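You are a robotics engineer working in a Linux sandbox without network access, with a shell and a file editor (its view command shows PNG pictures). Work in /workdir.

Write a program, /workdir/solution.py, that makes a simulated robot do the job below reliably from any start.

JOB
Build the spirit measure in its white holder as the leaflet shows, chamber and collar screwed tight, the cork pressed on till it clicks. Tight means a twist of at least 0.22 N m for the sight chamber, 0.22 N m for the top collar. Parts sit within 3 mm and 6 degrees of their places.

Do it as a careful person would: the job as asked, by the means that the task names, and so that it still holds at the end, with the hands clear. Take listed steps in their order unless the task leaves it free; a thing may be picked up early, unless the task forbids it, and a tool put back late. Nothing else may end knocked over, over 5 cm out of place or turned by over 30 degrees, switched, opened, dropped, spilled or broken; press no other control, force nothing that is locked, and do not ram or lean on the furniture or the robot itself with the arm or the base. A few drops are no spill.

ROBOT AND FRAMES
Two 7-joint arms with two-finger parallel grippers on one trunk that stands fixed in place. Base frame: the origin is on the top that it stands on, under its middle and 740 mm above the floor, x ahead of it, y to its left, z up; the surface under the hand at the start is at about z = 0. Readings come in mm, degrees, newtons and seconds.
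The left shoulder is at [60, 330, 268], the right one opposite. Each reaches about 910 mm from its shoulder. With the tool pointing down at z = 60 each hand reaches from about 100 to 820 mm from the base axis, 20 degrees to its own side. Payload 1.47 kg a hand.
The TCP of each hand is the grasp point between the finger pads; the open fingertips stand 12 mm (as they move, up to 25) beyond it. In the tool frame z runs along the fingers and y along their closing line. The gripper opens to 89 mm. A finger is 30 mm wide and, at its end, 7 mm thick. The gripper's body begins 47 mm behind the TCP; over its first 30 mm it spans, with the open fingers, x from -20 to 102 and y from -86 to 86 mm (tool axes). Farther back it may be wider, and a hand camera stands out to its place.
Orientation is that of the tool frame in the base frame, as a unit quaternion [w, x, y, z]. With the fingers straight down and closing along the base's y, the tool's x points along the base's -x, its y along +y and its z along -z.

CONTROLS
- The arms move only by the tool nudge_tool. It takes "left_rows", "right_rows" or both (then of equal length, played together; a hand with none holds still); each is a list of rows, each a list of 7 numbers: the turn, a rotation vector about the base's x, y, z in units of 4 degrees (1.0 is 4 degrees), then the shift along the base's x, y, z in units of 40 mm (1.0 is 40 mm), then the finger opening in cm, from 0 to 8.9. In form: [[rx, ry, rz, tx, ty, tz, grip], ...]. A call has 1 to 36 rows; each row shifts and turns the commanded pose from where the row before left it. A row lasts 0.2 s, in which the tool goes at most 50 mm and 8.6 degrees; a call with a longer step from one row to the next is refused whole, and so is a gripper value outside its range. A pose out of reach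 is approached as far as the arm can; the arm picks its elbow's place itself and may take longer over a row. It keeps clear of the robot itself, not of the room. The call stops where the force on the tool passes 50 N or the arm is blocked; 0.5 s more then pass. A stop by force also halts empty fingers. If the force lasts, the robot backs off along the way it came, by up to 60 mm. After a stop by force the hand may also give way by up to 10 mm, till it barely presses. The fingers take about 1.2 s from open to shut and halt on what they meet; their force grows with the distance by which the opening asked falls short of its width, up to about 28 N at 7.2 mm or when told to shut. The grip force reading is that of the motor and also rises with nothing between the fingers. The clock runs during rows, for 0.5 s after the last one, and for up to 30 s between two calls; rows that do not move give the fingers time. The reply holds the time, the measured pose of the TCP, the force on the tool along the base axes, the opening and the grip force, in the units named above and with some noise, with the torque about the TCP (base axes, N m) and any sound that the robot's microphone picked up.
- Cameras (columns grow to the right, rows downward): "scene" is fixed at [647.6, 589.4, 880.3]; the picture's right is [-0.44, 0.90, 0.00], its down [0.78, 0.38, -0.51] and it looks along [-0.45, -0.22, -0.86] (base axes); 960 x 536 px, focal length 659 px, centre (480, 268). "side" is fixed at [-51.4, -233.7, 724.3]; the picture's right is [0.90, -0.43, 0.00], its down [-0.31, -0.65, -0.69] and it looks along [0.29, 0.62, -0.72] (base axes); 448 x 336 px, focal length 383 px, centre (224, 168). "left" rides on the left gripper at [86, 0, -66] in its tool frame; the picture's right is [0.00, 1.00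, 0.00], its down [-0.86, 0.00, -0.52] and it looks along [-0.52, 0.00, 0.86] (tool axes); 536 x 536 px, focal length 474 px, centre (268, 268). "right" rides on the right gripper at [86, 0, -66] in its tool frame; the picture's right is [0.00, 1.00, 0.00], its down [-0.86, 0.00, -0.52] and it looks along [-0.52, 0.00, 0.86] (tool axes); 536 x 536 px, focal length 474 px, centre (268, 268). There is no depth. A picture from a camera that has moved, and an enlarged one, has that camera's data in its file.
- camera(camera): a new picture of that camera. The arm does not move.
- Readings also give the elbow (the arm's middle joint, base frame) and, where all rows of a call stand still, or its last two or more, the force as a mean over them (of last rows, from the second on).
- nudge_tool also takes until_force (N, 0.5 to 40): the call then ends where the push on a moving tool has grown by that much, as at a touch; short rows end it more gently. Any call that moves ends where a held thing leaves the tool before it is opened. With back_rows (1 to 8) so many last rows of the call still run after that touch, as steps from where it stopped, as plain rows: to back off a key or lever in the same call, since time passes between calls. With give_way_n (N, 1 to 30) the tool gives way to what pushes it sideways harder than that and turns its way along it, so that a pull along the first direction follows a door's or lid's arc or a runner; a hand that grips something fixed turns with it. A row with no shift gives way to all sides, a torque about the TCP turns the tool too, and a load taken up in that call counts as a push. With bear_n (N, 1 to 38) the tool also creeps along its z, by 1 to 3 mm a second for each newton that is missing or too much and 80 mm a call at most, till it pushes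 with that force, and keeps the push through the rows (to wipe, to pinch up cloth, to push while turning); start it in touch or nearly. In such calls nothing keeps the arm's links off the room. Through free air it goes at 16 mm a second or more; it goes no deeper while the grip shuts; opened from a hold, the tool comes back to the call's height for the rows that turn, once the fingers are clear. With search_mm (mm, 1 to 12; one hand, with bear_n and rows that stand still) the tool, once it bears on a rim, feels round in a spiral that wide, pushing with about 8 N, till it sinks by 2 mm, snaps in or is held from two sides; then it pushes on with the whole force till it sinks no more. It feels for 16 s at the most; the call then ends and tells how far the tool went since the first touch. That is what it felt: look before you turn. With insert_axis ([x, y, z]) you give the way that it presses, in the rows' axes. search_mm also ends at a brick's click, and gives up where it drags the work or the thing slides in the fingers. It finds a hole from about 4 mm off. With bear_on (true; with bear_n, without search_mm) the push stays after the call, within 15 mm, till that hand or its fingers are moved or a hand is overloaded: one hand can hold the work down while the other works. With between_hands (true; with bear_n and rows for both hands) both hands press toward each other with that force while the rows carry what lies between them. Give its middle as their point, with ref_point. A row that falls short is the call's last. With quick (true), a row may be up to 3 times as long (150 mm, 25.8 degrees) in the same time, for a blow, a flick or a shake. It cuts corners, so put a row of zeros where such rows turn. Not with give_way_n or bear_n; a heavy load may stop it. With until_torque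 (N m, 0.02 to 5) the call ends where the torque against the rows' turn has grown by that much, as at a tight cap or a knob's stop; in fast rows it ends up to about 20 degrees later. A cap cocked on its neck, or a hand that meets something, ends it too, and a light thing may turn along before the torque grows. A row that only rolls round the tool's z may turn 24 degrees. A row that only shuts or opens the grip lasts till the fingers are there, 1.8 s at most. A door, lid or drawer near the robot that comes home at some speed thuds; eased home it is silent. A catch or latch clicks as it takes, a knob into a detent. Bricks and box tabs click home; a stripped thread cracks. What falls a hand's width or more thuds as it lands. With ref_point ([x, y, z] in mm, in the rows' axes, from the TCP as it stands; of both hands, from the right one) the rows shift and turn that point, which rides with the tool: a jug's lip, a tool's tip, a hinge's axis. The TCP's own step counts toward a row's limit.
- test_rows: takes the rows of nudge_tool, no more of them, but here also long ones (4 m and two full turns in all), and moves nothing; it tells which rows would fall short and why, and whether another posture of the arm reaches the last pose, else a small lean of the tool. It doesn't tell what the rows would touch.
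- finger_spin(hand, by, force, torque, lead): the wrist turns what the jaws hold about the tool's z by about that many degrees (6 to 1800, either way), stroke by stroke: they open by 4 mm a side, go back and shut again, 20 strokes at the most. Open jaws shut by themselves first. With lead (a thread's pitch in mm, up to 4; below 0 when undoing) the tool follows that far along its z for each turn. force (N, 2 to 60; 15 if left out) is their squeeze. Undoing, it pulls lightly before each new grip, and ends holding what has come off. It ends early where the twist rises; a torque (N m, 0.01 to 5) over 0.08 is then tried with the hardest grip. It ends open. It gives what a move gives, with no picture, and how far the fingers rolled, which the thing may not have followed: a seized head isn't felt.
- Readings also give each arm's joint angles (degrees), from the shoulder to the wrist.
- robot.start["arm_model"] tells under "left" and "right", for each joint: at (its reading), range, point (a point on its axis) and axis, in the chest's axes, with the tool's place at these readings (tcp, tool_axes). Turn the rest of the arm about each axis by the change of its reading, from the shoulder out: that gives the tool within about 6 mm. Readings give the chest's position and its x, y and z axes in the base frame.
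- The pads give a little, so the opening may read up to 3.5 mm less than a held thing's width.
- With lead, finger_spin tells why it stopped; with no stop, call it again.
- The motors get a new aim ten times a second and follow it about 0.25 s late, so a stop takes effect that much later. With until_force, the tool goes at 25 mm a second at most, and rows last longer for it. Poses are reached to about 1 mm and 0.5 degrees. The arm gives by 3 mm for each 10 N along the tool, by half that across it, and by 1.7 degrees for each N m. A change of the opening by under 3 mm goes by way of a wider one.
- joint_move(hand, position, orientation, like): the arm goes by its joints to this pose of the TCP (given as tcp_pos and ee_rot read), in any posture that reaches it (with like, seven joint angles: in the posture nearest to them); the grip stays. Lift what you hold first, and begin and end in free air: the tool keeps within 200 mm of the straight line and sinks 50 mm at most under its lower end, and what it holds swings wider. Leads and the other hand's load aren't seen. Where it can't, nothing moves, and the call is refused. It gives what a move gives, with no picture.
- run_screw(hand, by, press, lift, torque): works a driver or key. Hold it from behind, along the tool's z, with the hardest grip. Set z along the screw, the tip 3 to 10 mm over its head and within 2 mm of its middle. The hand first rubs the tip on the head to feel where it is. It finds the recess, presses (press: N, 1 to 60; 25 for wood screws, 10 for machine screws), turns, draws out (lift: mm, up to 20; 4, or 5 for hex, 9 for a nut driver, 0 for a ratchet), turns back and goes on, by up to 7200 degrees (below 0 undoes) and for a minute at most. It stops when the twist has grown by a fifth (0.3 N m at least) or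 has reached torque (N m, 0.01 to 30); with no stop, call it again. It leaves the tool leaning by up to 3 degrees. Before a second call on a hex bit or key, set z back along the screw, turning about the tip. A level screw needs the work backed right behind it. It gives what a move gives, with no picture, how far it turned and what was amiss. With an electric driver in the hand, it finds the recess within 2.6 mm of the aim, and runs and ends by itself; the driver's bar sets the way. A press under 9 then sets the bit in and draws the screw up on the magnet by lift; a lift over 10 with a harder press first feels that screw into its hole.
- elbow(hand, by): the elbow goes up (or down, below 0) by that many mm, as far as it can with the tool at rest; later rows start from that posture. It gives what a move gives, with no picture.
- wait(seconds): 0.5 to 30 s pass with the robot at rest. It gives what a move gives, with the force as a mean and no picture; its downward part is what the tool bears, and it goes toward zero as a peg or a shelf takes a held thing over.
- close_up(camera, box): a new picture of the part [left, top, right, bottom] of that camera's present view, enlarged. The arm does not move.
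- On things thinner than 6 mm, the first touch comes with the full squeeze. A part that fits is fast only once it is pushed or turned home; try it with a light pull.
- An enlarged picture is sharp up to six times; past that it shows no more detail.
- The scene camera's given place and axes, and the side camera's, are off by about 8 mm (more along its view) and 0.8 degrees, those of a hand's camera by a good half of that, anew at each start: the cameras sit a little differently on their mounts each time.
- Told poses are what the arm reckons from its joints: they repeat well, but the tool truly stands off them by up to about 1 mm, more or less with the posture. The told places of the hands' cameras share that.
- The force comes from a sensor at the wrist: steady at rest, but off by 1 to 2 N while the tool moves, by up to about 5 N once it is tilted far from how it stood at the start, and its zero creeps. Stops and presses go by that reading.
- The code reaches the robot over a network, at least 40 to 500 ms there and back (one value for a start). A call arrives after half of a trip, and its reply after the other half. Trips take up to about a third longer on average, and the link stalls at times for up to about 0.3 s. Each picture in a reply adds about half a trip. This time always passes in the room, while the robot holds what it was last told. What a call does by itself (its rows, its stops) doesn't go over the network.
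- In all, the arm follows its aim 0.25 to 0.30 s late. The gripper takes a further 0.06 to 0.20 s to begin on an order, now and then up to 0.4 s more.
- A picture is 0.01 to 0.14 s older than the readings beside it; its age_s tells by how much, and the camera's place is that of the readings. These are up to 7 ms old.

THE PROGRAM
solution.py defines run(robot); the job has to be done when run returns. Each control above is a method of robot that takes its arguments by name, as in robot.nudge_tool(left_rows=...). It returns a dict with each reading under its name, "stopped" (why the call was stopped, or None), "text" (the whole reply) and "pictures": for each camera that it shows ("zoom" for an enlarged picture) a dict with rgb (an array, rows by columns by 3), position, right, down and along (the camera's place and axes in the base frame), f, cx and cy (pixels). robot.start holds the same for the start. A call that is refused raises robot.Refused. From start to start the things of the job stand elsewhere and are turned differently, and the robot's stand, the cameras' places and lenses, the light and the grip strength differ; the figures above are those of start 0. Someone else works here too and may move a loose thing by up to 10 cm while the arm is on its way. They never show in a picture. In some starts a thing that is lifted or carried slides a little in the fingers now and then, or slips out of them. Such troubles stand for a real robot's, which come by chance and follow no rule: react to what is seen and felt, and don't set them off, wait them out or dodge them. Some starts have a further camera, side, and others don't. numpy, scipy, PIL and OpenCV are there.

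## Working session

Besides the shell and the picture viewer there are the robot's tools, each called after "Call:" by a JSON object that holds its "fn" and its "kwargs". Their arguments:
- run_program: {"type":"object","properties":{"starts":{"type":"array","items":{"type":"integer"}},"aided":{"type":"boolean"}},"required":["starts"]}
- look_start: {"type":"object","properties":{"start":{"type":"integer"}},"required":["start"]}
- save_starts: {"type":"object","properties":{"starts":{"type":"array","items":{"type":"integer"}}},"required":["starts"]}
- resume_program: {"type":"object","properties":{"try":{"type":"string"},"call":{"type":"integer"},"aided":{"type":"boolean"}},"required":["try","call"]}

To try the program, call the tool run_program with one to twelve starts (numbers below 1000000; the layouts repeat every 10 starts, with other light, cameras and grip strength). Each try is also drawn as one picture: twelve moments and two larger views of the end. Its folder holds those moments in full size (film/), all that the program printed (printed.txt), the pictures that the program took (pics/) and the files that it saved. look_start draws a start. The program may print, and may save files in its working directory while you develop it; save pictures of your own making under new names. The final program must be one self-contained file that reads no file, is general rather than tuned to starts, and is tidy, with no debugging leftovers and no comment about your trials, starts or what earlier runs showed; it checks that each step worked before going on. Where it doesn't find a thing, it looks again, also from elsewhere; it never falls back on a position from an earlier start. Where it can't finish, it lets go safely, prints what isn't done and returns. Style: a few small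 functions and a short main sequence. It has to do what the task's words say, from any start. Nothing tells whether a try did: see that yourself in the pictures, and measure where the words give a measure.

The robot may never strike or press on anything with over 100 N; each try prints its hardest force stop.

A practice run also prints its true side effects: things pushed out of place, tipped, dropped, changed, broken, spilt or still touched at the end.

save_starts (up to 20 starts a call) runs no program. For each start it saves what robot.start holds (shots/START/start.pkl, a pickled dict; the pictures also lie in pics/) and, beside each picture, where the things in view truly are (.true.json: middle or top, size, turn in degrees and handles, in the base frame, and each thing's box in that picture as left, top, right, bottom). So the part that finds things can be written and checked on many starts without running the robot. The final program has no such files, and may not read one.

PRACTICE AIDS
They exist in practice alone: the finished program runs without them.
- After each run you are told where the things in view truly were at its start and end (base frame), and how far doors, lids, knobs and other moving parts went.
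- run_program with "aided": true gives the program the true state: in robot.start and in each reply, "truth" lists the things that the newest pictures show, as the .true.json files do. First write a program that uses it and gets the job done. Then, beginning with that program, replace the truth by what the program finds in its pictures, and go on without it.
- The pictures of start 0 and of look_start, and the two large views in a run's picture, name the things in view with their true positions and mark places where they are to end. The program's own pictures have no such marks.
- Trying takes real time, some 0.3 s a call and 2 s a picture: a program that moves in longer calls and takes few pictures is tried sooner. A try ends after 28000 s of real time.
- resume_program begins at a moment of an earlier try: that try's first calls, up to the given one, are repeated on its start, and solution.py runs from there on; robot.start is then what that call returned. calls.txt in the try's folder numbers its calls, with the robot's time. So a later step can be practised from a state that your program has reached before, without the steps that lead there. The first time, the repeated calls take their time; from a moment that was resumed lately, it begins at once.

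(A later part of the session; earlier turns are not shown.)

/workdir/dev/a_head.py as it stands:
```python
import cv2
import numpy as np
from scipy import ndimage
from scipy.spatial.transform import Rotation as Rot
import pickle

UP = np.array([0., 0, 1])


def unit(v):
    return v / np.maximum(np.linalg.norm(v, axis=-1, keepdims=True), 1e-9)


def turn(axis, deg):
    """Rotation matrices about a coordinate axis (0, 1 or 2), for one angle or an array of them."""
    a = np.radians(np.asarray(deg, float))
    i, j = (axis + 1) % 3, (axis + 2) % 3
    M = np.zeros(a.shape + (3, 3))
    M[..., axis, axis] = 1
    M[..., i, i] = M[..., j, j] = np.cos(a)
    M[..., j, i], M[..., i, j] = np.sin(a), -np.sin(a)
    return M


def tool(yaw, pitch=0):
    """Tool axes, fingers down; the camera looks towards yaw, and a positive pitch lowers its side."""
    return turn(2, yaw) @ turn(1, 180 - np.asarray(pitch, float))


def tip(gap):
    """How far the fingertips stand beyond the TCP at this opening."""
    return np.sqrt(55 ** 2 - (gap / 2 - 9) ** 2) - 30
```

```bash
cd /workdir && cat src/a_head.py src/b_shapes.py src/c_arm.py
```

```text
"""Builds the spirit measure in its holder with the left arm and its hand camera. Lengths in mm, angles in degrees."""
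from contextlib import suppress
from dataclasses import dataclass, field
from itertools import product

import cv2
import numpy as np
from scipy import ndimage
from scipy.spatial import cKDTree
from scipy.spatial.transform import Rotation as Rot

UP = np.array([0., 0, 1])
PLATE, STUB = 6, 18  # how high a thing rests on the holder's plate or the mat, and a seal on the drying board
MAST = 85  # the radius of the robot's mast at its foot
TIGHT = .3  # N m
SURE, LIKELY = .5, .37  # shares of a thing's edges that a picture has to show
norm = np.linalg.norm


class Trouble(Exception):
    """A step did not go as it should."""


class NoWay(Trouble):
    """The arm cannot get to a pose."""


def unit(v):
    return v / np.maximum(norm(v, axis=-1, keepdims=True), 1e-9)


def turn(axis, deg):
    """Rotation matrices about a coordinate axis (0, 1 or 2), for one angle or an array of them."""
    a = np.radians(np.asarray(deg, float))
    i, j = (axis + 1) % 3, (axis + 2) % 3
    M = np.zeros(a.shape + (3, 3))
    M[..., axis, axis] = 1
    M[..., i, i] = M[..., j, j] = np.cos(a)
    M[..., j, i], M[..., i, j] = np.sin(a), -np.sin(a)
    return M


def spin(vector):
    return Rot.from_rotvec(vector, degrees=True).as_matrix()


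def heading(v):
    return np.degrees(np.arctan2(v[1], v[0]))


def lean(R):
    """The angle between a frame's z and the vertical."""
    return np.degrees(np.arccos(np.clip(R[..., 2, 2], -1, 1)))


def grid(*axes):
    return np.stack(np.meshgrid(*axes, indexing='ij'), -1).reshape(-1, len(axes)).astype(float)


def short(have, want):
    """A cost that grows from 0 to 1 as a margin shrinks from what is wanted to nothing."""
    return np.maximum(0, 1 - have / want) ** 2


# ---------------------------------------------------------------- the things of the job

class Shape:
    """A solid made of an outline of (radius, height) turned about z, and of boxes between two corners.

    Bands are painted circles, and rolls are turns about z in which it looks much the same.
    """

    def __init__(self, outline=(), boxes=(), bands=(), clear=False, rolls=(0,)):
        self.outline, self.boxes = np.reshape(outline, (-1, 2)), np.sort(np.reshape(boxes, (-1, 2, 3)), 1)
        self.circles, self.clear, self.rolls = np.vstack([self.outline, np.reshape(bands, (-1, 2))]), clear, rolls
        self.section = np.zeros((300, 100), np.uint8)
        if len(outline):
            cv2.fillPoly(self.section, [np.round((self.outline + [0, 2]) * 4).astype(np.int32)], 1)
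            self.section = cv2.erode(self.section, np.ones((3, 3)))
        self.rims = Shape.edges(self, np.array([300., 0, 0]), 2)[0]
        P = grid(*(np.arange(a + .6, b, 2.1) for a, b in zip(self.rims.min(0), self.rims.max(0))))
        self.cloud = np.random.default_rng(0).permutation(P[Shape.inside(self, P)])
        self.middle, self.height = self.cloud.mean(0) * UP, self.rims[:, 2].max()
        self.size = 2 * norm(self.rims - self.middle, axis=1).max()

    def inside(self, P):
        r, z = np.minimum(np.hypot(P[..., 0], P[..., 1]) * 4 + .5, 99), np.clip(P[..., 2] * 4 + 8.5, 0, 299)
        hit = self.section[z.astype(int), r.astype(int)] > 0
        for low, high in self.boxes:
            hit |= np.all((P > low + .2) & (P < high - .2), -1)
        return hit

    def edges(self, eye, pace):
        """Points on the rims, creases and side contours as seen from eye, and the edges' directions there."""
        P, T, lines = [], [], []
        for r, z in self.circles[self.circles[:, 0] > 0]:
            ring = turn(2, np.linspace(0, 360, int(6.3 * r / pace) + 3, endpoint=False))
            P.append(r * ring[..., 0] + z * UP)
            T.append(ring[..., 1])
        for (r, z), (r2, z2) in zip(self.outline[:-1], self.outline[1:]):
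            if z2 - z > 2.5 and r > 0:
                aside = np.degrees(np.arccos(np.clip((r + (r2 - r) / (z2 - z) * (eye[2] - z)) / norm(eye[:2]), -1, 1)))
                lines += [(r * u + z * UP, r2 * u + z2 * UP) for u in turn(2, heading(eye) + aside * np.array([1, -1]))[..., 0]]
        for box, axis, i, j in product(self.boxes, range(3), (0, 1), (0, 1)):
            lines.append([box[np.roll([k, i, j], axis), [0, 1, 2]] for k in (0, 1)])
        for a, b in lines:
            n = int(norm(b - a) / pace) + 1
            P.append(a + (np.arange(n)[:, None] + .5) / n * (b - a))
            T.append(np.tile(unit(b - a), (n, 1)))
        return np.vstack(P), np.vstack(T)


class Coil(Shape):
    """A spring of round wire with flat end turns."""

    def __init__(self, radius, wire, turns, height):
        self.radius, self.wire = radius, wire
        self.turns, self.rise = (0, .6, turns - .6, turns), (wire, wire, height - wire, height - wire)
        super().__init__([(radius - wire, 0), (radius + wire, 0), (radius + wire, height), (radius - wire, height)], rolls=range(0, 360, 60))

    def inside(self, P):
        t = np.arctan2(P[..., 1:2], P[..., :1]) / (2 * np.pi) + np.arange(self.turns[-1] + 1)
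        above = np.abs(P[..., 2:] - np.interp(t, self.turns, self.rise, -9, -9)).min(-1)
        return np.hypot(norm(P[..., :2], axis=-1) - self.radius, above) < self.wire - .1

    def edges(self, eye, pace):
        """The wire's contours, set closer on the end turns, which alone tell one turn from the next."""
        step, last = pace / (6.3 * self.radius), self.turns[-1] - 1
        t = np.r_[0:1:step / 2, 1:last:step * 1.5, last:last + 1:step / 2]
        P = self.radius * turn(2, 360 * t)[..., 0] + np.interp(t, self.turns, self.rise)[:, None] * UP
        T = unit(np.gradient(P, axis=0))
        side = self.wire * unit(np.cross(T, eye - P))
        return np.vstack([P + side, P - side]), np.vstack([T, T])


@dataclass
class Hold:
    """A way to grip a part: across this width, between two heights on it, and so far aside of its axis."""

    width: float
    low: float
    high: float
    squeeze: float = 8
    aside: float = 0

    @property
    def opening(self):
        return self.width + (5.5 if self.aside else 15)


@dataclass(eq=False)
class Thing:
    """A shape with its foot at p and the axes R, and what the job needs to know of it."""

    name: str
    shape: Shape
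    tint: tuple = ()  # mean lightness, redness and greenness against the table's, and the spread of the lightness
    rests: tuple = ()  # the tilts and rolls in which it can lie, besides upright
    holds: tuple = (Hold(0, 0, 0),)
    seat: float = 0  # the height of its foot when built in
    base: 'Thing' = None  # what it goes onto or into
    fixing: str = ''
    p: np.ndarray = None
    R: np.ndarray = field(default_factory=lambda: np.eye(3))
    squash: np.ndarray = field(default_factory=lambda: np.ones(3))

    def __post_init__(self):
        self.hold, self.loose = self.holds[0], self.fixing in ('thread', 'click')

    def world(self, P):
        return P * self.squash @ self.R.T + self.p

    def local(self, P):
        return (P - self.p) @ self.R / self.squash

    @property
    def middle(self):
        return self.world(self.shape.middle)

    @property
    def floor(self):
        return self.world(self.shape.rims)[:, 2].min()

    @property
    def top(self):
        return self.world(self.shape.rims)[:, 2].max()


def washer(outer, inner, height, bevel):
    return Shape([(inner + bevel, 0), (outer - .4, 0), (outer, .4), (outer, height - .4), (outer - .4, height),
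                  (inner + bevel, height), (inner, height - bevel), (inner, bevel)])


def make_holder():
    half = [[(5.1, 13, 6), (29.8, 33.8, 18.9)], [(-29.8, 13, 6), (-5.1, 33.8, 18.9)],
            [(13.1, 5.1, 6), (29.8, 13, 18.9)], [(-11.5, 49.5, 0), (11.5, 71.7, 3.2)]]
    whole = [[(-39.5, -49.5, 0), (39.5, 49.5, 6)], [(-29.8, -13, 6), (-13.1, 13, 18.9)]]
    return Thing('holder', Shape(boxes=np.vstack([whole, half, np.multiply(half, [1, -1, 1])]), rolls=(0, 180)), (.15, .13, 0, .15))


def make_parts(holder):
    """The parts in the leaflet's order."""
    shape = Shape([(0, 0), (11, 0), (12, 1), (12, 14), (10.8, 14), (10.8, 27), (19, 30), (19, 40), (14.4, 40), (14.4, 58.4),
                   (12.8, 60), (9.8, 60), (8.6, 58.8), (8.6, 45), (0, 45)],
                  [[(-3.2, -38.8, 0), (3.2, 38.8, 7.2)], [(0, -3.2, 0), (31.8, 3.2, 7.2)]], rolls=(0, 90, 180, 270))
    body = Thing('valve body', shape, (-.2, .09, -.02, .28), [(76, 180), (103, 40), (103, -40)], [Hold(28.8, 40, 60)], 6, holder)
    spring = Thing('spring', Coil(6.5, 1, 6.85, 26), (-.41, .07, -.01, .27), [(90, 0)], [Hold(15, 15, 26, 4)], 52, body)
    shape = Shape([(0, 0), (3, 0), (4, 1.2), (4, 20), (9, 20), (9, 31.2), (2.9, 33), (2.9, 48.5), (1.8, 50), (0, 50)])
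    plunger = Thing('plunger', shape, (-.02, .16, 0, .15), [(90, 0)], [Hold(18, 20, 31, 4)], 58, spring)
    shape = Shape([(15.1, 0), (19.1, 0), (19.1, 50), (14.4, 50), (14.4, 66.4), (12.8, 68), (10.5, 68), (10.5, 46), (15.1, 46)],
                  bands=[(19.2, 2), (19.2, 3.6), (19.2, 45), (19.2, 46.6)], clear=True)
    chamber = Thing('sight chamber', shape, (-.19, .07, .01, .15), [(90, 0), (180, 0)], [Hold(38.2, 28, 50)], 52, body, 'thread')
    shape, holds = washer(19.6, 15.05, 6, .8), [Hold(39.2, -7.3, 6, 1.4), Hold(4.5, -1, 6, 4.5, 17.3)]
    lower_seal = Thing('lower seal', shape, (-.56, 1, -.31, .14), [], holds, 46, body, 'rubber')
    upper_seal = Thing('upper seal', shape, lower_seal.tint, [], holds, 102, chamber, 'rubber')
    shape = Shape([(15.5, 0), (20, 0), (20, 19), (19, 20), (7, 20), (7, 52), (5.5, 54), (0, 54), (0, 16), (15.5, 16)])
    collar = Thing('top collar', shape, (-.82, .1, -.01, .2), [(90, 0), (112, 0)], [Hold(40, 1.5, 19)], 108, chamber, 'thread')
    ring = Thing('size ring', washer(22, 7.6, 11, 1), (-.28, -.6, .03, .18), [], [Hold(44, 0, 11, 6)], 128, collar)
    shape = Shape([(7.5, 0), (13, 0), (10.85, 26), (7.5, 26)])
    cork = Thing('cork', shape, (-.47, .44, .02, .31), [(95, 0), (180, 0)], [Hold(25.3, 1.5, 26)], 139.4, collar, 'click')
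    return [body, spring, plunger, lower_seal, chamber, upper_seal, collar, ring, cork]


# ---------------------------------------------------------------- the arm

def tool(yaw, pitch=0):
    """Tool axes, fingers down; the camera looks towards yaw, and a positive pitch lowers its side."""
    return turn(2, yaw) @ turn(1, 180 - np.asarray(pitch, float))


def tip(gap):
    """How far the fingertips stand beyond the TCP at this opening."""
    return np.sqrt(55 ** 2 - (gap / 2 - 9) ** 2) - 30


def retreat(R):
    """The way out of a grasp: up, and back along a leaning tool."""
    return unit(UP - R[:, 2])


def gripper(gap):
    """Spheres (x, y, z, radius) in the tool frame that cover the gripper at this opening."""
    y, z = gap / 2, tip(gap)
    half = [(x, y + 3.5, z - d, 3.5) for x in (-11.5, -4, 4, 11.5) for d in (3.5, 11, 20, 34)]
    half += [(0, y + 6, z - 15, 7.5), (0, y + 6, z - 28, 7.5), (0, y + 11, z - 46, 13), (0, 42 + .39 * gap, -46 - .25 * gap, 13),
             (0, 24, -75, 30), (0, 15, -110, 37), (-42, 6, -90, 17), (-42, 6, -112, 17)]
    middle = [(87, 0, -80, 20), (55, 0, -105, 12), (0, 0, -150, 45), (0, 0, -200, 45), (0, 0, -247, 48)]
    return np.vstack([half, np.multiply(half, [1, -1, 1, 1]), middle])


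class Arm:
    """Kinematics of one arm, from the model that the robot gives."""

    def __init__(self, start, side):
        model = start['arm_model'][side]
        self.range = np.array(model['range'])
        R, t, points, axes = np.eye(3), np.array(start['chest position'], float), [], []
        for p, a, at in zip(np.array(model['point']), unit(np.array(model['axis'])), model['at']):
            points.append(R @ p + t)
            axes.append(R @ a)
            R, t = R @ spin(-a * at), t + R @ (p - spin(-a * at) @ p)
        self.shoulder, self.upper, self.fore = points[1], points[3] - points[1], points[5] - points[3]
        self.hand, self.axes = R @ model['tcp'] + t - points[5], np.round(R @ np.array(model['tool_axes']).T)
        self.sign = np.round(np.sum(axes, axis=1))

    def frames(self, q):
        """Shoulder axis, elbow, wrist, TCP and tool axes for joint angles q."""
        Rs = [np.eye(3)]
        for i in range(7):
            Rs.append(Rs[-1] @ turn(2 - i % 2, q[..., i] * self.sign[i]))
        elbow = self.shoulder + Rs[3] @ self.upper
        wrist = elbow + Rs[4] @ self.fore
        return Rs[1][..., 1], elbow, wrist, wrist + Rs[6] @ self.hand, Rs[7] @ self.axes

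    def postures(self, p, R):
        """Joint angles that give this tool pose with the elbow up and the wrist unflipped, for each step of the last joint."""
        def slant(v):
            return np.degrees(np.arctan2(v[..., 0], v[..., 2]))
        q7, found = np.arange(-171., 172, 2), []
        R6 = R @ self.axes.T @ turn(2, -q7)
        d = p - R6 @ self.hand - self.shoulder
        a, b, span, d = norm(self.upper), norm(self.fore), norm(d, axis=1), unit(d)
        with np.errstate(invalid='ignore', divide='ignore'):
            q4 = np.degrees(np.arccos((span ** 2 - a * a - b * b) / (2 * a * b))) + slant(self.upper) - slant(self.fore)
            bend = q4 - slant(self.upper + turn(1, q4) @ self.fore)
            along = np.sum(d * R6[..., 1], 1, keepdims=True)
            across = unit(R6[..., 1] - along * d)
            c = -along / np.tan(np.radians(bend))[:, None] / np.sqrt(1 - along ** 2)
            for side, k in product((1, -1), (1, -1)):
                e = c * across + side * np.sqrt(1 - c * c) * np.cross(d, across)
                R4 = np.stack([e, np.cross(d, e), d], -1) @ turn(1, bend)
                S, W = R4 @ turn(1, -q4), R4.transpose(0, 2, 1) @ R6
                q123 = np.degrees([np.arctan2(k * S[:, 1, 2], k * S[:, 0, 2]), k * np.arccos(S[:, 2, 2]),
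                                   np.arctan2(k * S[:, 2, 1], -k * S[:, 2, 0])])
                q56 = np.degrees([np.arctan2(-W[:, 0, 1], W[:, 1, 1]), np.arctan2(-W[:, 2, 0], W[:, 2, 2])])
                found.append(np.vstack([q123, q4, q56, q7]).T * self.sign)
            q = np.vstack(found)
            return q[np.all((q > self.range[:, 0]) & (q < self.range[:, 1]), 1) & np.all(np.abs(q[:, [1, 2, 4]]) < [72, 60, 85], 1)]

    def own_gap(self, q):
        """Room to spare between the hand and the arm's own column and shoulder."""
        side, _, wrist, p, R = self.frames(q)
        spots = np.array([[0, 0, 0], [0, 55, -60], [0, -55, -60], [86, 0, -66], [0, 0, -110], [0, 0, -170], [0, 0, -247]])
        P = np.concatenate([p[:, None] + spots @ R.transpose(0, 2, 1), wrist[:, None]], 1) - self.shoulder
        column = norm(P * [1, 1, 0] + np.maximum(P, 0) * UP, axis=2)
        bulge = norm(P + 80 * side[:, None], axis=2) + 10
        return (np.minimum(column, bulge) - [84, 80, 80, 90, 120, 120, 125, 140]).min(1)

    def strain(self, q):
        """How awkward postures are: near a joint's end or the arm's own body, or with the elbow low or far aside."""
        room = np.minimum(q - self.range[:, 0], self.range[:, 1] - q)
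        return (4 * short(room, np.array([25, 25, 25, 15, 20, 20, 25])).sum(1) + 4 * short(self.own_gap(q), 30)
                + short(self.frames(q)[1][:, 2] - 420, 100) + (q[:, [2, 4]] ** 2).sum(1) / 70 ** 2)

    def effort(self, p, R):
        """The strain of the easiest posture for a tool pose."""
        return self.strain(self.postures(p, R)).min(initial=30)


# ---------------------------------------------------------------- the room
```

```bash
cd /workdir && cat src/d_room.py src/e_hand.py src/f_eye.py
```

```text
CELLS = grid(np.arange(-200, 760, 2), np.arange(-400, 1000, 2), [0]).reshape(480, 700, 3)


def cell(P):
    """Where the places P lie in a chart of the table."""
    return tuple(np.clip(np.round((P[..., k] - CELLS[0, 0, k]) / 2), 0, CELLS.shape[k] - 1).astype(int) for k in (0, 1))


def distance_to(chart):
    return 2 * ndimage.distance_transform_edt(~chart) if chart.any() else np.full(chart.shape, 999.)


def footprint(thing, margin):
    chart = np.zeros(CELLS.shape[:2], bool)
    chart[cell(thing.world(thing.shape.cloud))] = True
    return ndimage.binary_fill_holes(distance_to(chart) <= margin)


class Room:
    """What the arms must keep clear of: the known things, the robot's mast, and whatever is not seen to be flat.

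    The unknown is taken to rise like a steep hill from its edge, up to the leaflet's height.
    """

    def __init__(self, things):
        self.things, self.bare = things, np.zeros(CELLS.shape[:2], bool)
        self.chart(self.bare)

    def known(self, *but):
        return [thing for thing in self.things if thing not in but and thing.p is not None]

    def chart(self, flat):
        for thing in self.known():
            flat = flat | footprint(thing, 10 + 3 * np.clip(thing.floor, 0, 8))
        self.inland = distance_to(flat) - distance_to(~flat)

    def gap(self, P, *but):
        """About how far the points P are from anything but the table and the things named."""
        z = P[..., 2]
        gap = np.maximum((z - 1.4 * self.inland[cell(P)]) / 1.72, z - 275)
        gap = np.minimum(gap, np.maximum(norm(P[..., :2], axis=-1) - np.where(z < 130, MAST, 35), z - 900))
        clouds = [thing.world(thing.shape.cloud) for thing in self.known(*but)]
        if clouds:
            tree = cKDTree(np.vstack(clouds), balanced_tree=False)
            gap = np.minimum(gap, tree.query(P, eps=.1, distance_upper_bound=110)[0] - 1.5)
        return gap



class Hand:
    """One arm's moves. While the hand holds a part, that part's pose follows the tool."""

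    def __init__(self, robot, side, room):
        self.robot, self.side, self.room, self.arm = robot, side, room, Arm(robot.start, side)
        self.held, self.grip, self.heard, self.whim = None, 89., '', 0
        self.note(robot.start)
        self.aim = self.p, self.R

    def stands(self, p, R):
        if self.held:
            self.held.p, self.held.R = p + R @ self.R.T @ (self.held.p - self.p), R @ self.R.T @ self.held.R
        self.p, self.R = p, R

    def note(self, reply):
        def reading(name):
            return np.array(reply[f'{self.side}_{name}'], float)
        self.stands(reading('tcp_pos'), Rot.from_quat(np.roll(reading('ee_rot'), -1)).as_matrix())
        self.q, self.gap = reading('joint angles'), float(reading('finger_gap'))
        self.heard += str(reply.get('heard') or '')
        return reply

    def call(self, control, **args):
        try:
            return self.note(getattr(self.robot, control)(**args))
        except self.robot.Refused as why:
            raise NoWay(f'the arm would not go: {why}')

    def rows(self, p, R, pace):
        shift, roll = p - self.aim[0], Rot.from_matrix(R @ self.aim[1].T).as_rotvec(degrees=True)
        n = int(np.clip(np.ceil(max(norm(shift) / pace, norm(roll) / 6)), 1, 36))
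        return {self.side + '_rows': [[*(roll / n / 4).tolist(), *(shift / n / 40).tolist(), self.grip / 10]] * n}

    def glide(self, p, R=None, pace=25., **options):
        """Moves in a straight line by pace mm a row; tells whether it got there without a stop."""
        R = self.aim[1] if R is None else R
        reply = self.call('nudge_tool', **self.rows(p, R, pace), **options)
        arrived = not reply['stopped'] and norm(self.p - p) < 4
        self.aim = (p, R) if arrived else (self.p, self.R)
        return arrived

    def verdict(self, p, R):
        """What the robot says of a straight move to this pose."""
        return self.robot.test_rows(**self.rows(p, R, 25))['text']

    def jaws(self, opening):
        if opening != self.grip:
            self.grip = float(np.clip(opening, 0, 89))
            self.glide(self.aim[0])

    def spare(self, q):
        """The least distance from the room of the forearm, the gripper and what it holds, for each posture."""
        _, elbow, wrist, p, R = self.arm.frames(q)
        S = gripper(self.gap)
        if self.held:
            rims = self.held.shape.rims
            S = np.vstack([S, np.pad((self.held.world(rims[::len(rims) // 60 + 1]) - self.p) @ self.R, ((0, 0), (0, 1)))])
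        links = np.stack([wrist, (2 * wrist + elbow) / 3, (wrist + 2 * elbow) / 3, elbow], 1)
        P = np.concatenate([p[:, None] + S[:, :3] @ R.transpose(0, 2, 1), links], 1)
        gaps = np.minimum(self.room.gap(P, self.held), P[..., 2] - 65) - np.r_[S[:, 3], 70, 55, 60, 70]
        return np.minimum(gaps.min(1), self.arm.own_gap(q) + 25)

    def raised(self, q, by):
        p, R = self.arm.frames(q)[3:]
        high = self.arm.postures(p + by * retreat(R), R)
        high = high[np.abs(high - q).max(1) < 60]
        return high[np.argmin(self.arm.strain(high) + np.abs(high - q).sum(1) / 30)] if by and len(high) else q

    def route(self, goal):
        """Postures to pass on the way to goal: no higher than the room demands, and over the open middle if need be."""
        middle = np.r_[np.clip((self.q[0] + goal[0]) / 2, -50, 25), -15, 0, 110, 0, 85, (self.q[6] + goal[6]) / 2]
        for detour, (a, b) in product(([], [middle]), sorted(product((0, 40, 90, 150, 230), repeat=2), key=sum)):
            stops = [self.raised(self.q, a), *detour, self.raised(goal, b)]
            if all(self.spare(np.linspace(*leg, 40)).min() > 14 for leg in zip(stops, stops[1:])):
                return stops[not a:] + [goal] * (b > 0)
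        raise NoWay('no clear way for the arm')

    def travel(self, goal, p, R):
        """Goes by the joints to the tool pose p, R in the posture goal."""
        for stop in self.route(goal):
            legs = int(np.max(np.abs(stop - self.q) / [50, 40, 50, 40, 50, 50, 120])) + 1
            for q in np.linspace(self.q, stop, legs + 1)[1:]:
                pose = (p, R) if np.allclose(q, goal) else self.arm.frames(q)[3:]
                reply = self.call('joint_move', hand=self.side, position=pose[0].tolist(), like=q.tolist(),
                                  orientation=np.roll(Rot.from_matrix(pose[1]).as_quat(), 1).tolist())
                self.aim = (self.p, self.R) if reply['stopped'] else pose
                if reply['stopped']:
                    raise Trouble(f"the arm was stopped: {reply['stopped']}")

    def clearance(self, poses, *but):
        """The gripper's least distance from the room in each tool pose; only the fingertips may come near the table."""
        S = gripper(self.gap)
        P = np.array([p + S[:, :3] @ R.T for p, R in poses])
        return (np.minimum(self.room.gap(P, *but), P[..., 2] + 10 * (S[:, 3] < 8)) - S[:, 3]).min(1)

    def rank(self, poses, costs, rise, target):
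        """Sorts tool poses, to be entered from rise mm away, by cost, room and ease; gives (index, posture to enter from)."""
        way_in = [(p + k * rise * retreat(R), R) for p, R in poses for k in (0, .12, .3, .6, 1)]
        room, ranked = self.clearance(way_in, target).reshape(-1, 5).min(1), []
        for i in np.flatnonzero((room > 1) & np.isfinite(costs)):
            p, R = poses[i]
            low, high = self.arm.postures(p, R), self.arm.postures(p + rise * retreat(R), R)
            low, high = (q[self.arm.own_gap(q) > 0] for q in (low, high))
            if len(low) and len(high):
                cost = (self.arm.strain(low) + np.abs(high[:, None] - low).sum(2) / 80).min(1)
                cost += self.arm.strain(high) + np.abs(high - self.q).sum(1) / 400 + costs[i] + 8 * short(room[i], 14)
                ranked.append((cost.min(), i, high[cost.argmin()]))
        return [entry[1:] for entry in sorted(ranked, key=lambda entry: entry[0])]

    def go(self, poses, costs=0, rise=0., target=None):
        """Travels to rise mm above the best of these tool poses that the arm can enter; gives its index.

        The hand's whim varies the choice, so that a step that has failed is not repeated just as it was.
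        """
        costs, near = costs + np.random.default_rng(self.whim).random(len(poses)) * min(self.whim, 3), False
        for i, q in self.rank(poses, costs, rise, target)[:25]:
            p, R = poses[i]
            if near and 'no clear posture' in self.verdict(p, R):
                continue
            try:
                self.travel(q, p + rise * retreat(R), R)
            except NoWay:
                continue
            near = True
            if not rise or 'short' not in self.verdict(p, R):
                return i
        raise NoWay('the arm cannot get there')


# ---------------------------------------------------------------- the hand camera

CAMERA_AT = np.array([85.8, 0, -65.8])
CAMERA_AXES = np.array([[0, 1, 0], [-.8566, 0, -.516], [-.516, 0, .8566]]).T
TINTS = np.array([[1 / 3, 1 / 3, 1 / 3], [1, 0, -1], [-.5, 1, -.5]], np.float32).T  # lightness, redness, greenness


def sample(image, U):
    """Reads an image at the pixels U (rows by columns by 2)."""
    return cv2.remap(image, U.astype(np.float32), None, cv2.INTER_LINEAR, borderMode=cv2.BORDER_REPLICATE)


def unhidden(P, eye, solids):
    """Which points can be seen from eye past these solids."""
    rays = P[:, None] + unit(eye - P)[:, None] * np.r_[.5:8:.5, 8:100:1.5][:, None]
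    seen = np.ones(len(P), bool)
    for solid in solids:
        near = seen & (norm(np.cross(solid.middle - P, unit(eye - P)), axis=1) < solid.shape.size / 2)
        if not solid.shape.clear:
            seen[near] = ~solid.shape.inside(solid.local(rays[near])).any(1)
    return seen


class View:
    """A picture of the hand camera. Its mount is that camera's shift and turn from the told place."""

    def __init__(self, picture, hand, mount):
        self.rgb, self.f, self.centre = picture['rgb'], picture['f'], np.array([picture['cx'], picture['cy']]) - .5
        self.axes = Rot.from_matrix(np.transpose([picture['right'], picture['down'], picture['along']])).as_matrix()
        self.at, self.mount = np.array(picture['position'], float), mount
        R = Rot.from_matrix(self.axes @ CAMERA_AXES.T).as_matrix()
        hand.stands(self.at - R @ CAMERA_AT, R)
        y, z = hand.gap / 2, tip(hand.gap)
        finger = [[(-15, y, z - 39), (15, y + 7.5, z)], [(-9, y + 3, z - 62), (9, y + 16, z - 12)]]
        self.fingers = [Thing('finger', Shape(boxes=np.multiply(finger, [1, k, 1])), R=hand.R, p=hand.p) for k in (1, -1)]
        self.shades = cv2.GaussianBlur(np.log(self.rgb.astype(np.float32) + 25), (0, 0), 1.1)
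        self.slopes = [cv2.Sobel(self.shades, -1, *order, scale=1 / 8) for order in ((1, 0), (0, 1))]

    @property
    def eye(self):
        return self.at + self.axes @ self.mount[:3]

    def project(self, P, change=np.zeros(6)):
        v = ((P - self.at) @ self.axes - self.mount[:3] - change[:3]) @ spin(self.mount[3:] + change[3:])
        return v[..., :2] / np.maximum(v[..., 2:], 1) * self.f + self.centre

    def shows(self, U):
        return np.all((U > 2) & (U < np.array(self.rgb.shape[1::-1]) - 3), -1)

    def outline(self, things, others, pace):
        """The edge points of things that should show here, and the edges' normals in the picture."""
        edges = [thing.shape.edges(thing.local(self.eye), pace) for thing in things]
        P = np.vstack([thing.world(points) for thing, (points, _) in zip(things, edges)])
        T = np.vstack([tangents @ thing.R.T for thing, (_, tangents) in zip(things, edges)])
        U = self.project(P)
        along = self.project(P + T) - U
        keep = self.shows(U) & (norm(along, axis=1) > .3 * np.median(norm(along, axis=1)))
        keep[keep] = unhidden(P[keep], self.eye, [*things, *others, *self.fingers])
        return P[keep], unit(along[keep])[:, ::-1] * [1, -1]

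    def redness(self, thing, others):
        """How much redder than blue the picture is where a thing should show."""
        P = thing.world(thing.shape.cloud)
        P = P[unhidden(P, self.eye, [*others, *self.fingers])]
        return np.mean(sample(self.shades, self.project(P)[None]) @ TINTS[:, 1]) if len(P) else 0

    def crossings(self, U, N, reach):
        """Offsets and strengths of the clearest picture edges met along the normals N within reach pixels of U."""
        steps = np.arange(-reach, reach + .1, .5)
        gx, gy = (sample(slope, U[:, None] + steps[:, None] * N[:, None]) for slope in self.slopes)
        nx, ny = N.T[..., None, None]
        e = np.maximum(((gx * nx + gy * ny) ** 2 - 2 * (gy * nx - gx * ny) ** 2).sum(2), 0) + 1e-9
        peaks = (e == ndimage.maximum_filter1d(e, 5)) * e / (e + .012 ** 2) * np.sqrt(e / ndimage.maximum_filter1d(e, 17))
        best = np.argsort(-peaks, 1)[:, :7]
        return steps[best], np.take_along_axis(peaks, best, 1)


def settle(J, offsets, strengths, spread, now, tries):
    """The change of parameters that lays most model points on picture edges, and how well each point then lies."""
    prior = 1 / np.maximum(spread, 1e-4) ** 2
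    steps = np.random.default_rng(0).normal(size=(tries, len(spread))) * spread * (np.arange(tries) > 0)[:, None]
    for blur in np.geomspace(max(np.abs(offsets).max() / 6, 2.5), 1.3, 14):
        pull = strengths * np.exp(-.5 * ((offsets - (steps @ J.T)[..., None]) / blur) ** 2)
        weight = 1 / (pull.sum(2) + .15) / 9
        H = (J.T * (pull.sum(2) * weight)[:, None]) @ J + np.diag(prior)
        steps = np.linalg.solve(H, (((pull * offsets).sum(2) * weight) @ J - prior * now)[..., None])[..., 0]
    lie = pull.max(2)
    best = np.argmax(lie.mean(1) - .004 * ((steps + now) ** 2 * prior).sum(1))
    return steps[best], lie[best]


def fit(things, views, spread, others=(), axes=np.eye(3), loose=np.zeros(6)):
    """Shifts and turns things as one till their edges lie on those in the views; gives the share that was matched.

    spread says how far they may be off along and about the given axes, loose the same of the camera's mount.
    Of several views each may also drift a little, as the arm stands off its told pose.
    """
    def moved(P, x):
        return (P - pivot) @ (axes @ spin(x[3:6]) @ axes.T).T + pivot + axes @ x[:3]
    spread = np.r_[spread, loose, np.full(2 * len(views), .35 * (len(views) > 1))]
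    total, lie = np.zeros(len(spread)), [0]
    for reach, tries in ((50, 40), (14, 1), (6, 1)):
        pivot, rows = things[0].world((things[0].hold.low + things[0].hold.high) / 2 * UP), []
        for view, which in zip(views, np.eye(len(views))):
            P, N = view.outline(things, others, max(.7, max(thing.shape.size for thing in things) / 60))
            if len(P) > 20:
                U, drift = view.project(P), np.kron(which, N) * view.f / norm(pivot - view.eye)
                J = np.c_[np.transpose([np.sum((view.project(moved(P, x), x[6:]) - U) * N, 1) * 100 for x in np.eye(12) / 100]), drift]
                U = U + N * (drift @ total[12:, None])
                rows.append((J, *view.crossings(U, N, min(reach, 6 + int(2.5 * norm(J * spread, axis=1).max())))))
        if not rows:
            return 0.
        x, lie = settle(*map(np.vstack, zip(*rows)), spread, total, tries)
        total += x
        views[0].mount += x[6:12]
        for thing in things:
            thing.p, thing.R = moved(thing.p, x), axes @ spin(x[3:6]) @ axes.T @ thing.R
    return float(np.mean(lie))


class Eye:
    """Takes the hand camera's pictures."""

    def __init__(self, hand):
        self.hand, self.mount, self.seen = hand, np.zeros(6), {}
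        self.lens = hand.robot.start['pictures'][hand.side]

    def wide(self):
        return View(self.hand.robot.camera(camera=self.hand.side)['pictures'][self.hand.side], self.hand, self.mount)

    def close(self, P, size):
        """A picture enlarged on what lies within size mm around P."""
        v = (P - self.hand.p - self.hand.R @ CAMERA_AT) @ self.hand.R @ CAMERA_AXES - self.mount[:3]
        half = np.clip(self.lens['f'] * size / 2 / v[2], 45, self.lens['cx'])
        middle = np.clip(self.lens['cx'] + self.lens['f'] * v[:2] / v[2], half, 2 * self.lens['cx'] - half)
        reply = self.hand.robot.close_up(camera=self.hand.side, box=np.r_[middle - half, middle + half].astype(int).tolist())
        return View(reply['pictures']['zoom'], self.hand, self.mount)

    def blocked(self, thing, poses):
        """A cost for each tool pose that grows as the camera's line to a thing comes near something else."""
        lines = thing.middle + np.linspace(.25, 1, 16)[:, None, None] * np.reshape([p + R @ CAMERA_AT - thing.middle for p, R in poses], (-1, 3))
        return 6 * short(np.maximum(self.hand.room.gap(lines, thing).min(0), 0), 15)

    def facing(self, P, R, distance):
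        """The tool pose with axes R that has P straight ahead of the camera."""
        return P - R @ (CAMERA_AT + distance * CAMERA_AXES[:, 2]), R
```

```bash
cd /workdir && cat src/g_find.py src/h_look.py src/i_grip.py
```

```text
# ---------------------------------------------------------------- finding things on the table

STATIONS = (220, 125), (250, 78), (440, 52), (250, 26), (440, 17), (440, -18), (250, -26), (440, -53), (330, -72), (200, -105)


class Overview:
    """A wide view from above, sorted into bare table, colours against the table's, edges by direction, and changes."""

    def __init__(self, view, earlier, table):
        self.view, self.tint = view, view.shades @ TINTS - table
        shades, near = view.shades - np.median(view.shades - earlier, (0, 1)), np.ones((5, 5))
        self.changed = np.maximum(shades - cv2.dilate(earlier, near), cv2.erode(earlier, near) - shades).max(2) > .06
        smooth, (gx, gy) = cv2.GaussianBlur(self.tint, (0, 0), 1.2), view.slopes
        alike = (norm(smooth[..., 1:], axis=2) < .04) & ((gx ** 2 + gy ** 2).mean(2) < .016 ** 2)
        self.tint[..., 0] -= np.median(smooth[alike, 0]) if alike.sum() > 20000 else 0
        patches = ndimage.label(alike & (np.abs(self.tint[..., 0] + .12) < .48))[0]
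        self.bare = (np.bincount(patches.ravel()) > 6000)[patches] & (patches > 0)
        self.open = np.ones(alike.shape, np.uint8)
        for finger in view.fingers:
            cv2.fillConvexPoly(self.open, cv2.convexHull(view.project(finger.world(finger.shape.rims)).astype(np.int32)), 0)
        self.open = cv2.erode(self.open, np.ones((15, 15)), borderValue=0) > 0
        ridges = []
        for nx, ny, _ in turn(2, np.arange(0, 180, 15))[..., 1].astype(np.float32):
            e = np.maximum(((gx * nx + gy * ny) ** 2 - 2 * (gy * nx - gx * ny) ** 2).sum(2), 0) + 1e-9
            ridges.append(cv2.GaussianBlur(e / (e + .03 ** 2) * np.sqrt(e / cv2.dilate(e, np.ones((5, 5)))), (0, 0), 1))
        self.ridges = np.int8((ridges - cv2.GaussianBlur(np.mean(ridges, 0), (0, 0), 4)) * self.open * 100)

    def erase(self, thing):
        """Takes a known thing's edges, and all of it that stands above a plate's height, out of the search."""
        solid, shown = thing.world(thing.shape.cloud), np.zeros(self.open.shape, np.uint8)
        shown.flat[self.pixels(np.vstack([self.view.outline([thing], (), 1)[0], solid[solid[:, 2] > PLATE + 1]]))] = 1
        shown = cv2.dilate(shown, np.ones((5, 5))) > 0
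        self.ridges[:, shown], self.changed[shown] = 0, False

    def pixels(self, spots, P=np.zeros((1, 3))):
        """Flat indices of the pixels that show the points P about each of the spots."""
        view, side = self.view, len(self.open)
        axes = view.axes @ spin(view.mount[3:])
        x, y, z = np.float32((spots - view.eye) @ axes).T[..., None] + np.float32(P @ axes).T[:, None]
        column, row = (np.clip(k * (view.f / z) + side / 2, 0, side - 1).astype(np.int32) for k in (x, y))
        return row * side + column


class Survey:
    """Charts of the table made from several overviews, and a search for things in them."""

    def __init__(self, pairs, base):
        near = CELLS[np.abs(norm(CELLS - base * [1, 1, 0] - [20, 0, 0], axis=2) - 110) < 20]
        shades = [sample(view.shades, view.project(near)[None])[0, view.shows(view.project(near))] for view, _ in pairs]
        self.views, self.known = [Overview(*pair, np.median(np.vstack(shades) @ TINTS, 0)) for pair in pairs], []
        self.chart()

    def learn(self, *things):
        self.known += things
        for view, thing in product(self.views, things):
            view.erase(thing)

    def chart(self):
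        self.bare, mat, wood = np.zeros((3, *CELLS.shape[:2]), bool)
        for view in self.views:
            at = view.pixels(CELLS.reshape(-1, 3)).reshape(mat.shape)
            seen, (light, red, green) = view.open.take(at), view.tint.reshape(-1, 3).T.take(at, 1)
            self.bare |= seen & view.bare.take(at)
            mat |= seen & (green > .25) & (red < .2)
            wood |= seen & (red > .4) & (light > -.35)
        self.mat, self.wood = (ndimage.binary_opening(ndimage.binary_closing(k, iterations=5), iterations=14) for k in (mat, wood))

    def showing(self, spots, P):
        """Each view, the spots that it shows, and its pixels of the points P about them."""
        for view in self.views:
            seen = view.open.take(view.pixels(spots, P.mean(0)[None]))[:, 0]
            yield view, seen, view.pixels(spots[seen], P)

    def colours(self, spots, P):
        """Mean lightness, redness and greenness at the points P about each spot, and the spread of the lightness."""
        total, count = np.zeros((len(spots), 4)), np.full((len(spots), 1), .001)
        for view, seen, at in self.showing(spots, P):
            tint = view.tint.reshape(-1, 3).take(at, 0)
            total[seen] += np.c_[tint.mean(1), tint[..., 0].std(1)]
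            count[seen] += 1
        return total / count

    def off_colour(self, thing, spots, P):
        allowed = [.16, .04, .02, .06] + np.array([0, .15, .08, 0]) * abs(thing.tint[1]) + np.array([0, 0, 0, .2]) * thing.tint[3]
        return norm((self.colours(spots, P) - thing.tint) / allowed, axis=1)

    def edginess(self, spots, P, T):
        total, count = np.zeros(len(spots)), np.full(len(spots), .4)
        for view, seen, at in self.showing(spots, P):
            way = np.round(heading((T @ view.view.axes).T) / 15).astype(np.int32) % 12
            total[seen] += view.ridges.take(at + way * view.open.size).mean(1) / 100
            count[seen] += 1
        return total / count

    def change(self, spots, P):
        """The share of the points P about each spot that look otherwise than in an earlier survey."""
        total, count = np.zeros(len(spots)), np.full(len(spots), .001)
        for view, seen, at in self.showing(spots, P):
            total[seen] += view.changed.take(at).mean(1)
            count[seen] += 1
        return total / count

    def search(self, thing):
        """The places where a thing seems to be, best first, each with its likeliest poses there."""
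        shape, level, raised, found = thing.shape, self.bare | self.mat | self.wood, self.mat, []
        spots = ~self.bare & (norm(CELLS, axis=2) > MAST)
        for other in self.known:
            level |= footprint(other, 6)
            if other.base:
                spots &= ~footprint(other, 4)
            else:
                raised = raised | footprint(other, 2)
        spots = (CELLS + PLATE * raised[..., None] * UP)[spots & (distance_to(level) < shape.size / 2)]
        around = level[cell(spots[:, None] + (shape.size / 2 + 8) * turn(2, np.arange(0, 360, 15))[..., 0])].mean(1)
        _, _, P, T, bulk, _ = next(attitudes(thing))
        around += 1.5 * self.change(spots, bulk)
        rough = self.edginess(spots, P, T) + .2 * around - .01 * self.off_colour(thing, spots, bulk) ** 2
        rough -= self.bare[cell(spots[:, None] + bulk / 2)].mean(1)
        keep = np.argsort(-rough)[:2000]
        spots, around = spots[keep], around[keep]
        for tilt, R, P, T, bulk, foot in attitudes(thing):
            score = self.edginess(spots, P, T) + .2 * around - .3 * self.bare[cell(spots[:, None] + bulk)].mean(1)
            score -= .01 * self.off_colour(thing, spots, bulk) ** 2 + .03 * (tilt > 0)
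            for _ in range(4):
                spot = spots[score.argmax()]
                found.append((score.max(), spot, spot + foot, R))
                score[norm(spots - spot, axis=1) < 20] = -9
        return gather(found)


def attitudes(thing):
    """For each way that a thing can rest: its edges, their directions, its bulk and its foot, about the spot under its middle."""
    shape, round_ = thing.shape, not len(thing.shape.boxes)
    for tilt, roll in [(0, 0), *thing.rests]:
        for height in (STUB, 0) if thing.fixing == 'rubber' else (0,):
            model = Thing('', shape, R=turn(1, tilt) @ turn(2, roll), p=np.zeros(3))
            model.p = UP * (height - model.floor) - model.middle * [1, 1, 0]
            eye = np.array([1., 0, 480])
            P, T = Shape.edges(shape, model.local(eye), 1)
            P, T = model.world(P), T @ model.R.T
            keep = np.random.default_rng(0).permutation(np.flatnonzero(np.abs(T[:, 2]) < .7))[:600]
            keep = keep[unhidden(P[keep], eye, [model])][:int(shape.size / 2) + 45]
            ways = 24 if tilt % 180 else 1 if round_ else int(shape.size / 2)
            for Q in turn(2, np.linspace(0, 360, ways, endpoint=False)):
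                yield tilt, Q @ model.R, P[keep] @ Q.T, T[keep] @ Q.T, model.world(shape.cloud[:40]) @ Q.T, Q @ model.p


def gather(found):
    """Groups scored poses by place, and keeps at each place a few whose axes point different ways."""
    places = []
    for score, spot, p, R in sorted(found, key=lambda entry: -entry[0]):
        poses = next((poses for at, _, poses in places if norm(at - spot) < 20), None)
        if poses is None:
            places.append((spot, score, [(p, R)]))
        elif len(poses) < 3 and all(R[:, 2] @ other[:, 2] < .8 for _, other in poses):
            poses.append((p, R))
    return places


def overviews(eye, offset):
    """Wide views from stations on two arcs about the arm's base, each with what was last seen from there."""
    pairs = []
    for radius, bearing in STATIONS:
        spot = eye.hand.arm.shoulder * [1, 1, 0] + turn(2, bearing + offset)[:, 0] * (radius + 3 * offset)
        poses, earlier = eye.seen.get((bearing, offset)) or ([eye.facing(spot, tool(yaw, -28), 480) for yaw in range(0, 360, 30)], None)
        with suppress(NoWay):
            pose, view = poses[eye.hand.go(poses)], eye.wide()
            eye.seen[bearing, offset] = [pose], view.shades
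            pairs.append((view, view.shades if earlier is None else earlier))
    if len(pairs) < 3:
        raise Trouble('the table cannot be looked over')
    return pairs


def look_round(eye, thing, distances, size=0):
    """Close views of a thing, each from another side, and from farther off where there is no room."""
    views, ways = [], grid(range(0, 360, 30), (0, -20, 20), (0, 70, 160))
    costs = np.abs(ways[:, 1]) / 12 + ways[:, 2] / 14
    for distance in distances:
        poses = [eye.facing(thing.middle, tool(yaw, pitch), distance + farther) for yaw, pitch, farther in ways]
        chosen = eye.hand.go(poses, costs + eye.blocked(thing, poses))
        views.append(eye.close(thing.middle, max(size, thing.shape.size + 22)))
        costs = costs + 40 * short(np.abs((ways[:, 0] - ways[chosen, 0] + 180) % 360 - 180), 100)
    return views


def best_fit(thing, poses, views, others, spread, **options):
    """Fits a thing from each pose and each of its look-alike rolls, and leaves it at the best; gives the match."""
    for share in (1, .5):
        tried = []
        for (p, R), roll in product(poses, thing.shape.rolls):
            thing.p, thing.R = p, R @ turn(2, roll)
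            tried.append((fit([thing], views, np.multiply(spread, share), others, thing.R, **options), thing.p, thing.R))
        match, thing.p, thing.R = max(tried, key=lambda entry: entry[0])
        poses = [(thing.p, thing.R)]
    return match


def freedom(part, shift, rise, tilt):
    """A spread for fitting a part along its own axes."""
    return [shift, shift, rise, tilt, tilt, 30 if isinstance(part.shape, Coil) else 4 * (len(part.shape.boxes) > 0)]


def upright(part):
    """The least turn that stands a part upright."""
    return Rot.align_vectors([UP], [part.R[:, 2]])[0].as_matrix()


def rest(part):
    """Takes a part that is nearly upright, or nearly on the table, the holder's plate or a stub, to be so."""
    if lean(part.R) < 3:
        part.R = upright(part) @ part.R
    levels = np.array([0, PLATE, STUB]) - part.floor
    part.p = part.p + UP * levels[np.abs(levels) < 2.5].sum()


def inspect(eye, part, poses, others):
    """Looks at a part from two sides, where it is thought to be in one of these poses; gives the match."""
    part.p, part.R = poses[0]
    match = best_fit(part, poses, look_round(eye, part, (210, 210)), others, freedom(part, 3, 3, 5))
    rest(part)
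    return match


def find_holder(eye, holder, survey):
    """Finds the holder, and on it how the camera truly sits on the hand."""
    for _, _, poses in survey.search(holder)[:3]:
        holder.p, holder.R = poses[0]
        views = look_round(eye, holder, (210, 260, 210, 260)) + [overview.view for overview in survey.views]
        if best_fit(holder, poses, views, [], [3, 3, 0, 0, 0, 3], loose=[3, 3, 5, .4, .4, .4]) > LIKELY:
            return survey.chart()
        eye.mount[:], holder.p = 0, None
    raise Trouble('the holder was not found')


def find_part(eye, part, survey):
    """Finds a part where it last was or where the survey suggests, unless the survey shows it unmoved."""
    places, found = [poses for _, _, poses in survey.search(part)[:6]], [(SURE - .04, None, part.R)]
    if part.p is not None:
        if any(norm(p - part.p) < 4 and R[:, 2] @ part.R[:, 2] > .9 for poses in places[:2] for p, R in poses):
            return
        places.insert(0, [(part.p, part.R)])
    for poses in places:
        with suppress(NoWay):
            found.append((inspect(eye, part, poses, survey.known), part.p, part.R))
        if found[-1][0] > SURE:
            break
    _, part.p, part.R = max(found, key=lambda entry: entry[0])


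# ---------------------------------------------------------------- taking and putting

PITCHES = 0, 10, 20, 30, 44, 75, 90, 130, -10, -20, -30, -44, -58, -75, -90, -130


def grasp(part, R):
    """The pose for gripping a part with the tool axes R, as far down on it as its hold and its support allow."""
    hold, axis = part.hold, part.R[:, 2]
    z = tip(hold.width)
    corners = np.array([[11, 0, z - 4], [-11, 0, z - 4]]) @ R.T
    p = part.p - R @ [9 * np.clip(-3 * R[2, 0], -1, 1), hold.aside, z - 10]
    start = hold.low if lean(part.R) < 45 else max(0, (hold.low + hold.high) / 2 - 20)
    p = p + axis * (start + 5.5 - ((p + corners - part.p) @ axis).min())
    return p + UP * max(0, max(part.floor + min(start, 0) + 5.5, 4.3) - (p + corners)[:, 2].min()), R


def grips(part):
    """Tool axes that can take a part, with the angles at which they meet its axis."""
    yaws = heading(part.R[:, 2]) * (lean(part.R) > 1) + np.arange(0, 360, 15)
    pitches = [pitch for pitch in PITCHES if abs(pitch) >= 20 or not part.hold.aside]
    ways = [(upright(part).T @ tool(yaw, pitch), pitch) for yaw, pitch in product(yaws, pitches)]
    return [(R, pitch) for R, pitch in ways if abs(R[2, 1]) < .2 and lean(R) > 118]


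def check_grip(eye, part, view=None):
    """Measures how the part sits in the fingers."""
    hand, view = eye.hand, view or eye.close(part.middle, part.shape.size + 16)
    if part.fixing == 'rubber' and not part.hold.aside:
        axis = part.R[:, 2]
        across = unit(np.cross(hand.R[:, 1], axis))
        part.R, part.squash[1] = np.c_[across, np.cross(axis, across), axis], hand.gap / 38.9
    elif hand.gap < hand.grip + 1:
        raise Trouble(f'the {part.name} is not in the fingers')
    pose, tried = (part.p, part.R), []
    for spread in ([1.2, .4, 1.5, .5, 3, 0], [4, .5, 6, 1, 14, 0]):
        part.p, part.R = pose
        fit([part], [view], spread, axes=hand.R)
        tried.append((fit([part], [view], freedom(part, .3, .3, .5), axes=part.R), part.p, part.R))
        if tried[0][0] > SURE:
            break
    match, part.p, part.R = max(tried, key=lambda entry: entry[0])
    if match < LIKELY:
        part.p, part.R = pose
        raise Trouble(f'the {part.name} is not seen in the fingers')


def over(part, p, R):
    """The pose on the way into a grasp from which the camera takes a last look."""
    return p + retreat(R) / retreat(R)[2] * (part.top + 28 - p[2]), R


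def approach(eye, part):
    """Chooses a hold and goes over the part; gives the tool's axes and the angle at which they meet the part's."""
    hand = eye.hand
    for part.hold in (hold for hold in part.holds if hold.low > -2 or part.floor > STUB - 2):
        hand.jaws(part.hold.opening)
        ways = grips(part)
        poses = [grasp(part, R) for R, _ in ways]
        costs = eye.blocked(part, [over(part, *pose) for pose in poses])
        costs += [abs(pitch) / 10 + 9 * (abs(pitch) > 30) + 9 * (abs(pitch) > 60) for _, pitch in ways]
        if not part.base.base:
            Q = part.base.R @ part.R.T
            costs += [hand.arm.effort(part.base.p + Q @ (p - part.p) + 20 * UP, Q @ R) for p, R in poses]
        with suppress(NoWay):
            return ways[hand.go(poses, costs, 85, part)]
    raise NoWay(f'the {part.name} cannot be reached')


def pick(eye, part):
    """Takes a part up; tells whether it is held fit for building in."""
    hand, standing = eye.hand, lean(part.R) < 45
    R, pitch = approach(eye, part)
    hand.glide(*over(part, *grasp(part, R)), 5, until_force=5)
    view = eye.close(part.middle, part.shape.size + 18)
    if fit([part], [view], [1.5, 1.5, .4, 0, 0, 2], hand.room.known(part)) < LIKELY:
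        raise Trouble(f'the {part.name} is no longer where it was')
    p, _ = grasp(part, R)
    hand.glide(over(part, p, R)[0] - 4 * retreat(R), R)
    if not hand.glide(p, R, 3, until_force=4) and norm(hand.p - p) > 3:
        raise Trouble(f'something is in the way of the fingers at the {part.name}')
    hand.jaws(part.hold.width - part.hold.squeeze)
    part.p, hand.held = part.p + R[:, 1] * (part.hold.aside - (part.p - hand.p) @ R[:, 1]), part
    hand.glide(hand.aim[0] + UP * (14 if part.floor < 30 else 60), pace=4)
    rise(hand, 70 if part.floor < 45 else 20)
    check_grip(eye, part)
    return standing and abs(pitch) <= 30


def onto(hand, foot, yaw=0):
    """The tool pose that has the held part upright with its foot there, turned by yaw."""
    Q = turn(2, yaw) @ upright(hand.held)
    return foot + Q @ (hand.p - hand.held.p), Q @ hand.R


def lower(hand, z, force=4):
    """Lowers the held part till it is down at the height z or meets something."""
    for slack, pace in ((14, 4), (0, 1)):
        drop = hand.held.floor - z - slack
        if drop > 1 and not hand.glide(hand.aim[0] - UP * drop, pace=pace, until_force=force):
            break


def rise(hand, by=75):
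    hand.glide(hand.aim[0] + retreat(hand.R) * by, pace=15)


def release(hand):
    """Opens the fingers and draws them off the part."""
    part, hand.held = hand.held, None
    part.squash[1] = 1
    hand.jaws(part.hold.opening)
    rise(hand)


def free_spot(hand):
    """A bare place on the table, with room around it and easy to reach."""
    taken = np.any([~hand.room.bare] + [footprint(thing, 4) for thing in hand.room.known(hand.held)], 0)
    reach = norm(CELLS - hand.arm.shoulder * [1, 1, 0], axis=2)
    ease = np.minimum(distance_to(taken), 80) - np.maximum(0, np.abs(reach - 310) - 60) - np.maximum(0, 220 - norm(CELLS, axis=2))
    return CELLS[np.unravel_index((ease - norm(CELLS - hand.held.p, axis=2) / 40).argmax(), ease.shape)]


def resting(hand, spot, Q):
    """The tool pose that has the held part, turned by Q, resting with its middle over the spot."""
    part = hand.held
    lowest = ((part.world(part.shape.rims) - hand.p) @ Q[2]).min()
    return spot - np.r_[Q[:2] @ (part.middle - hand.p), lowest], Q @ hand.R


def set_down(eye):
    """Puts the held part on a free spot: upright if the grip allows, else lying so that the next grip will."""
    hand, part, spot = eye.hand, eye.hand.held, free_spot(eye.hand)
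    yaws, Q, costs = np.arange(0, 360, 15), upright(part), 0
    standing = lean(Q @ hand.R) > 116
    if not standing:
        Q = max(turn(1, 90) @ turn(2, np.array([90, 270]) - heading(Q @ hand.R[:, 1])) @ Q, key=lambda Q: lean(Q @ hand.R))
        later = [(spot + turn(2, yaw) @ [16, 0, 28], tool(yaw, -46)) for yaw in yaws]
        costs = 12 * short(hand.clearance(later, part), 14) + [hand.arm.effort(*pose) for pose in later]
    hand.go([resting(hand, spot, turn(2, yaw) @ Q) for yaw in yaws], costs, 50, part)
    with suppress(Trouble):
        check_grip(eye, part)
    hand.glide(*resting(hand, spot + UP * 24, upright(part) if standing else np.eye(3)), pace=8, until_force=3)
    lower(hand, -10, 3)
    release(hand)
    part.p = part.p - UP * part.floor
```

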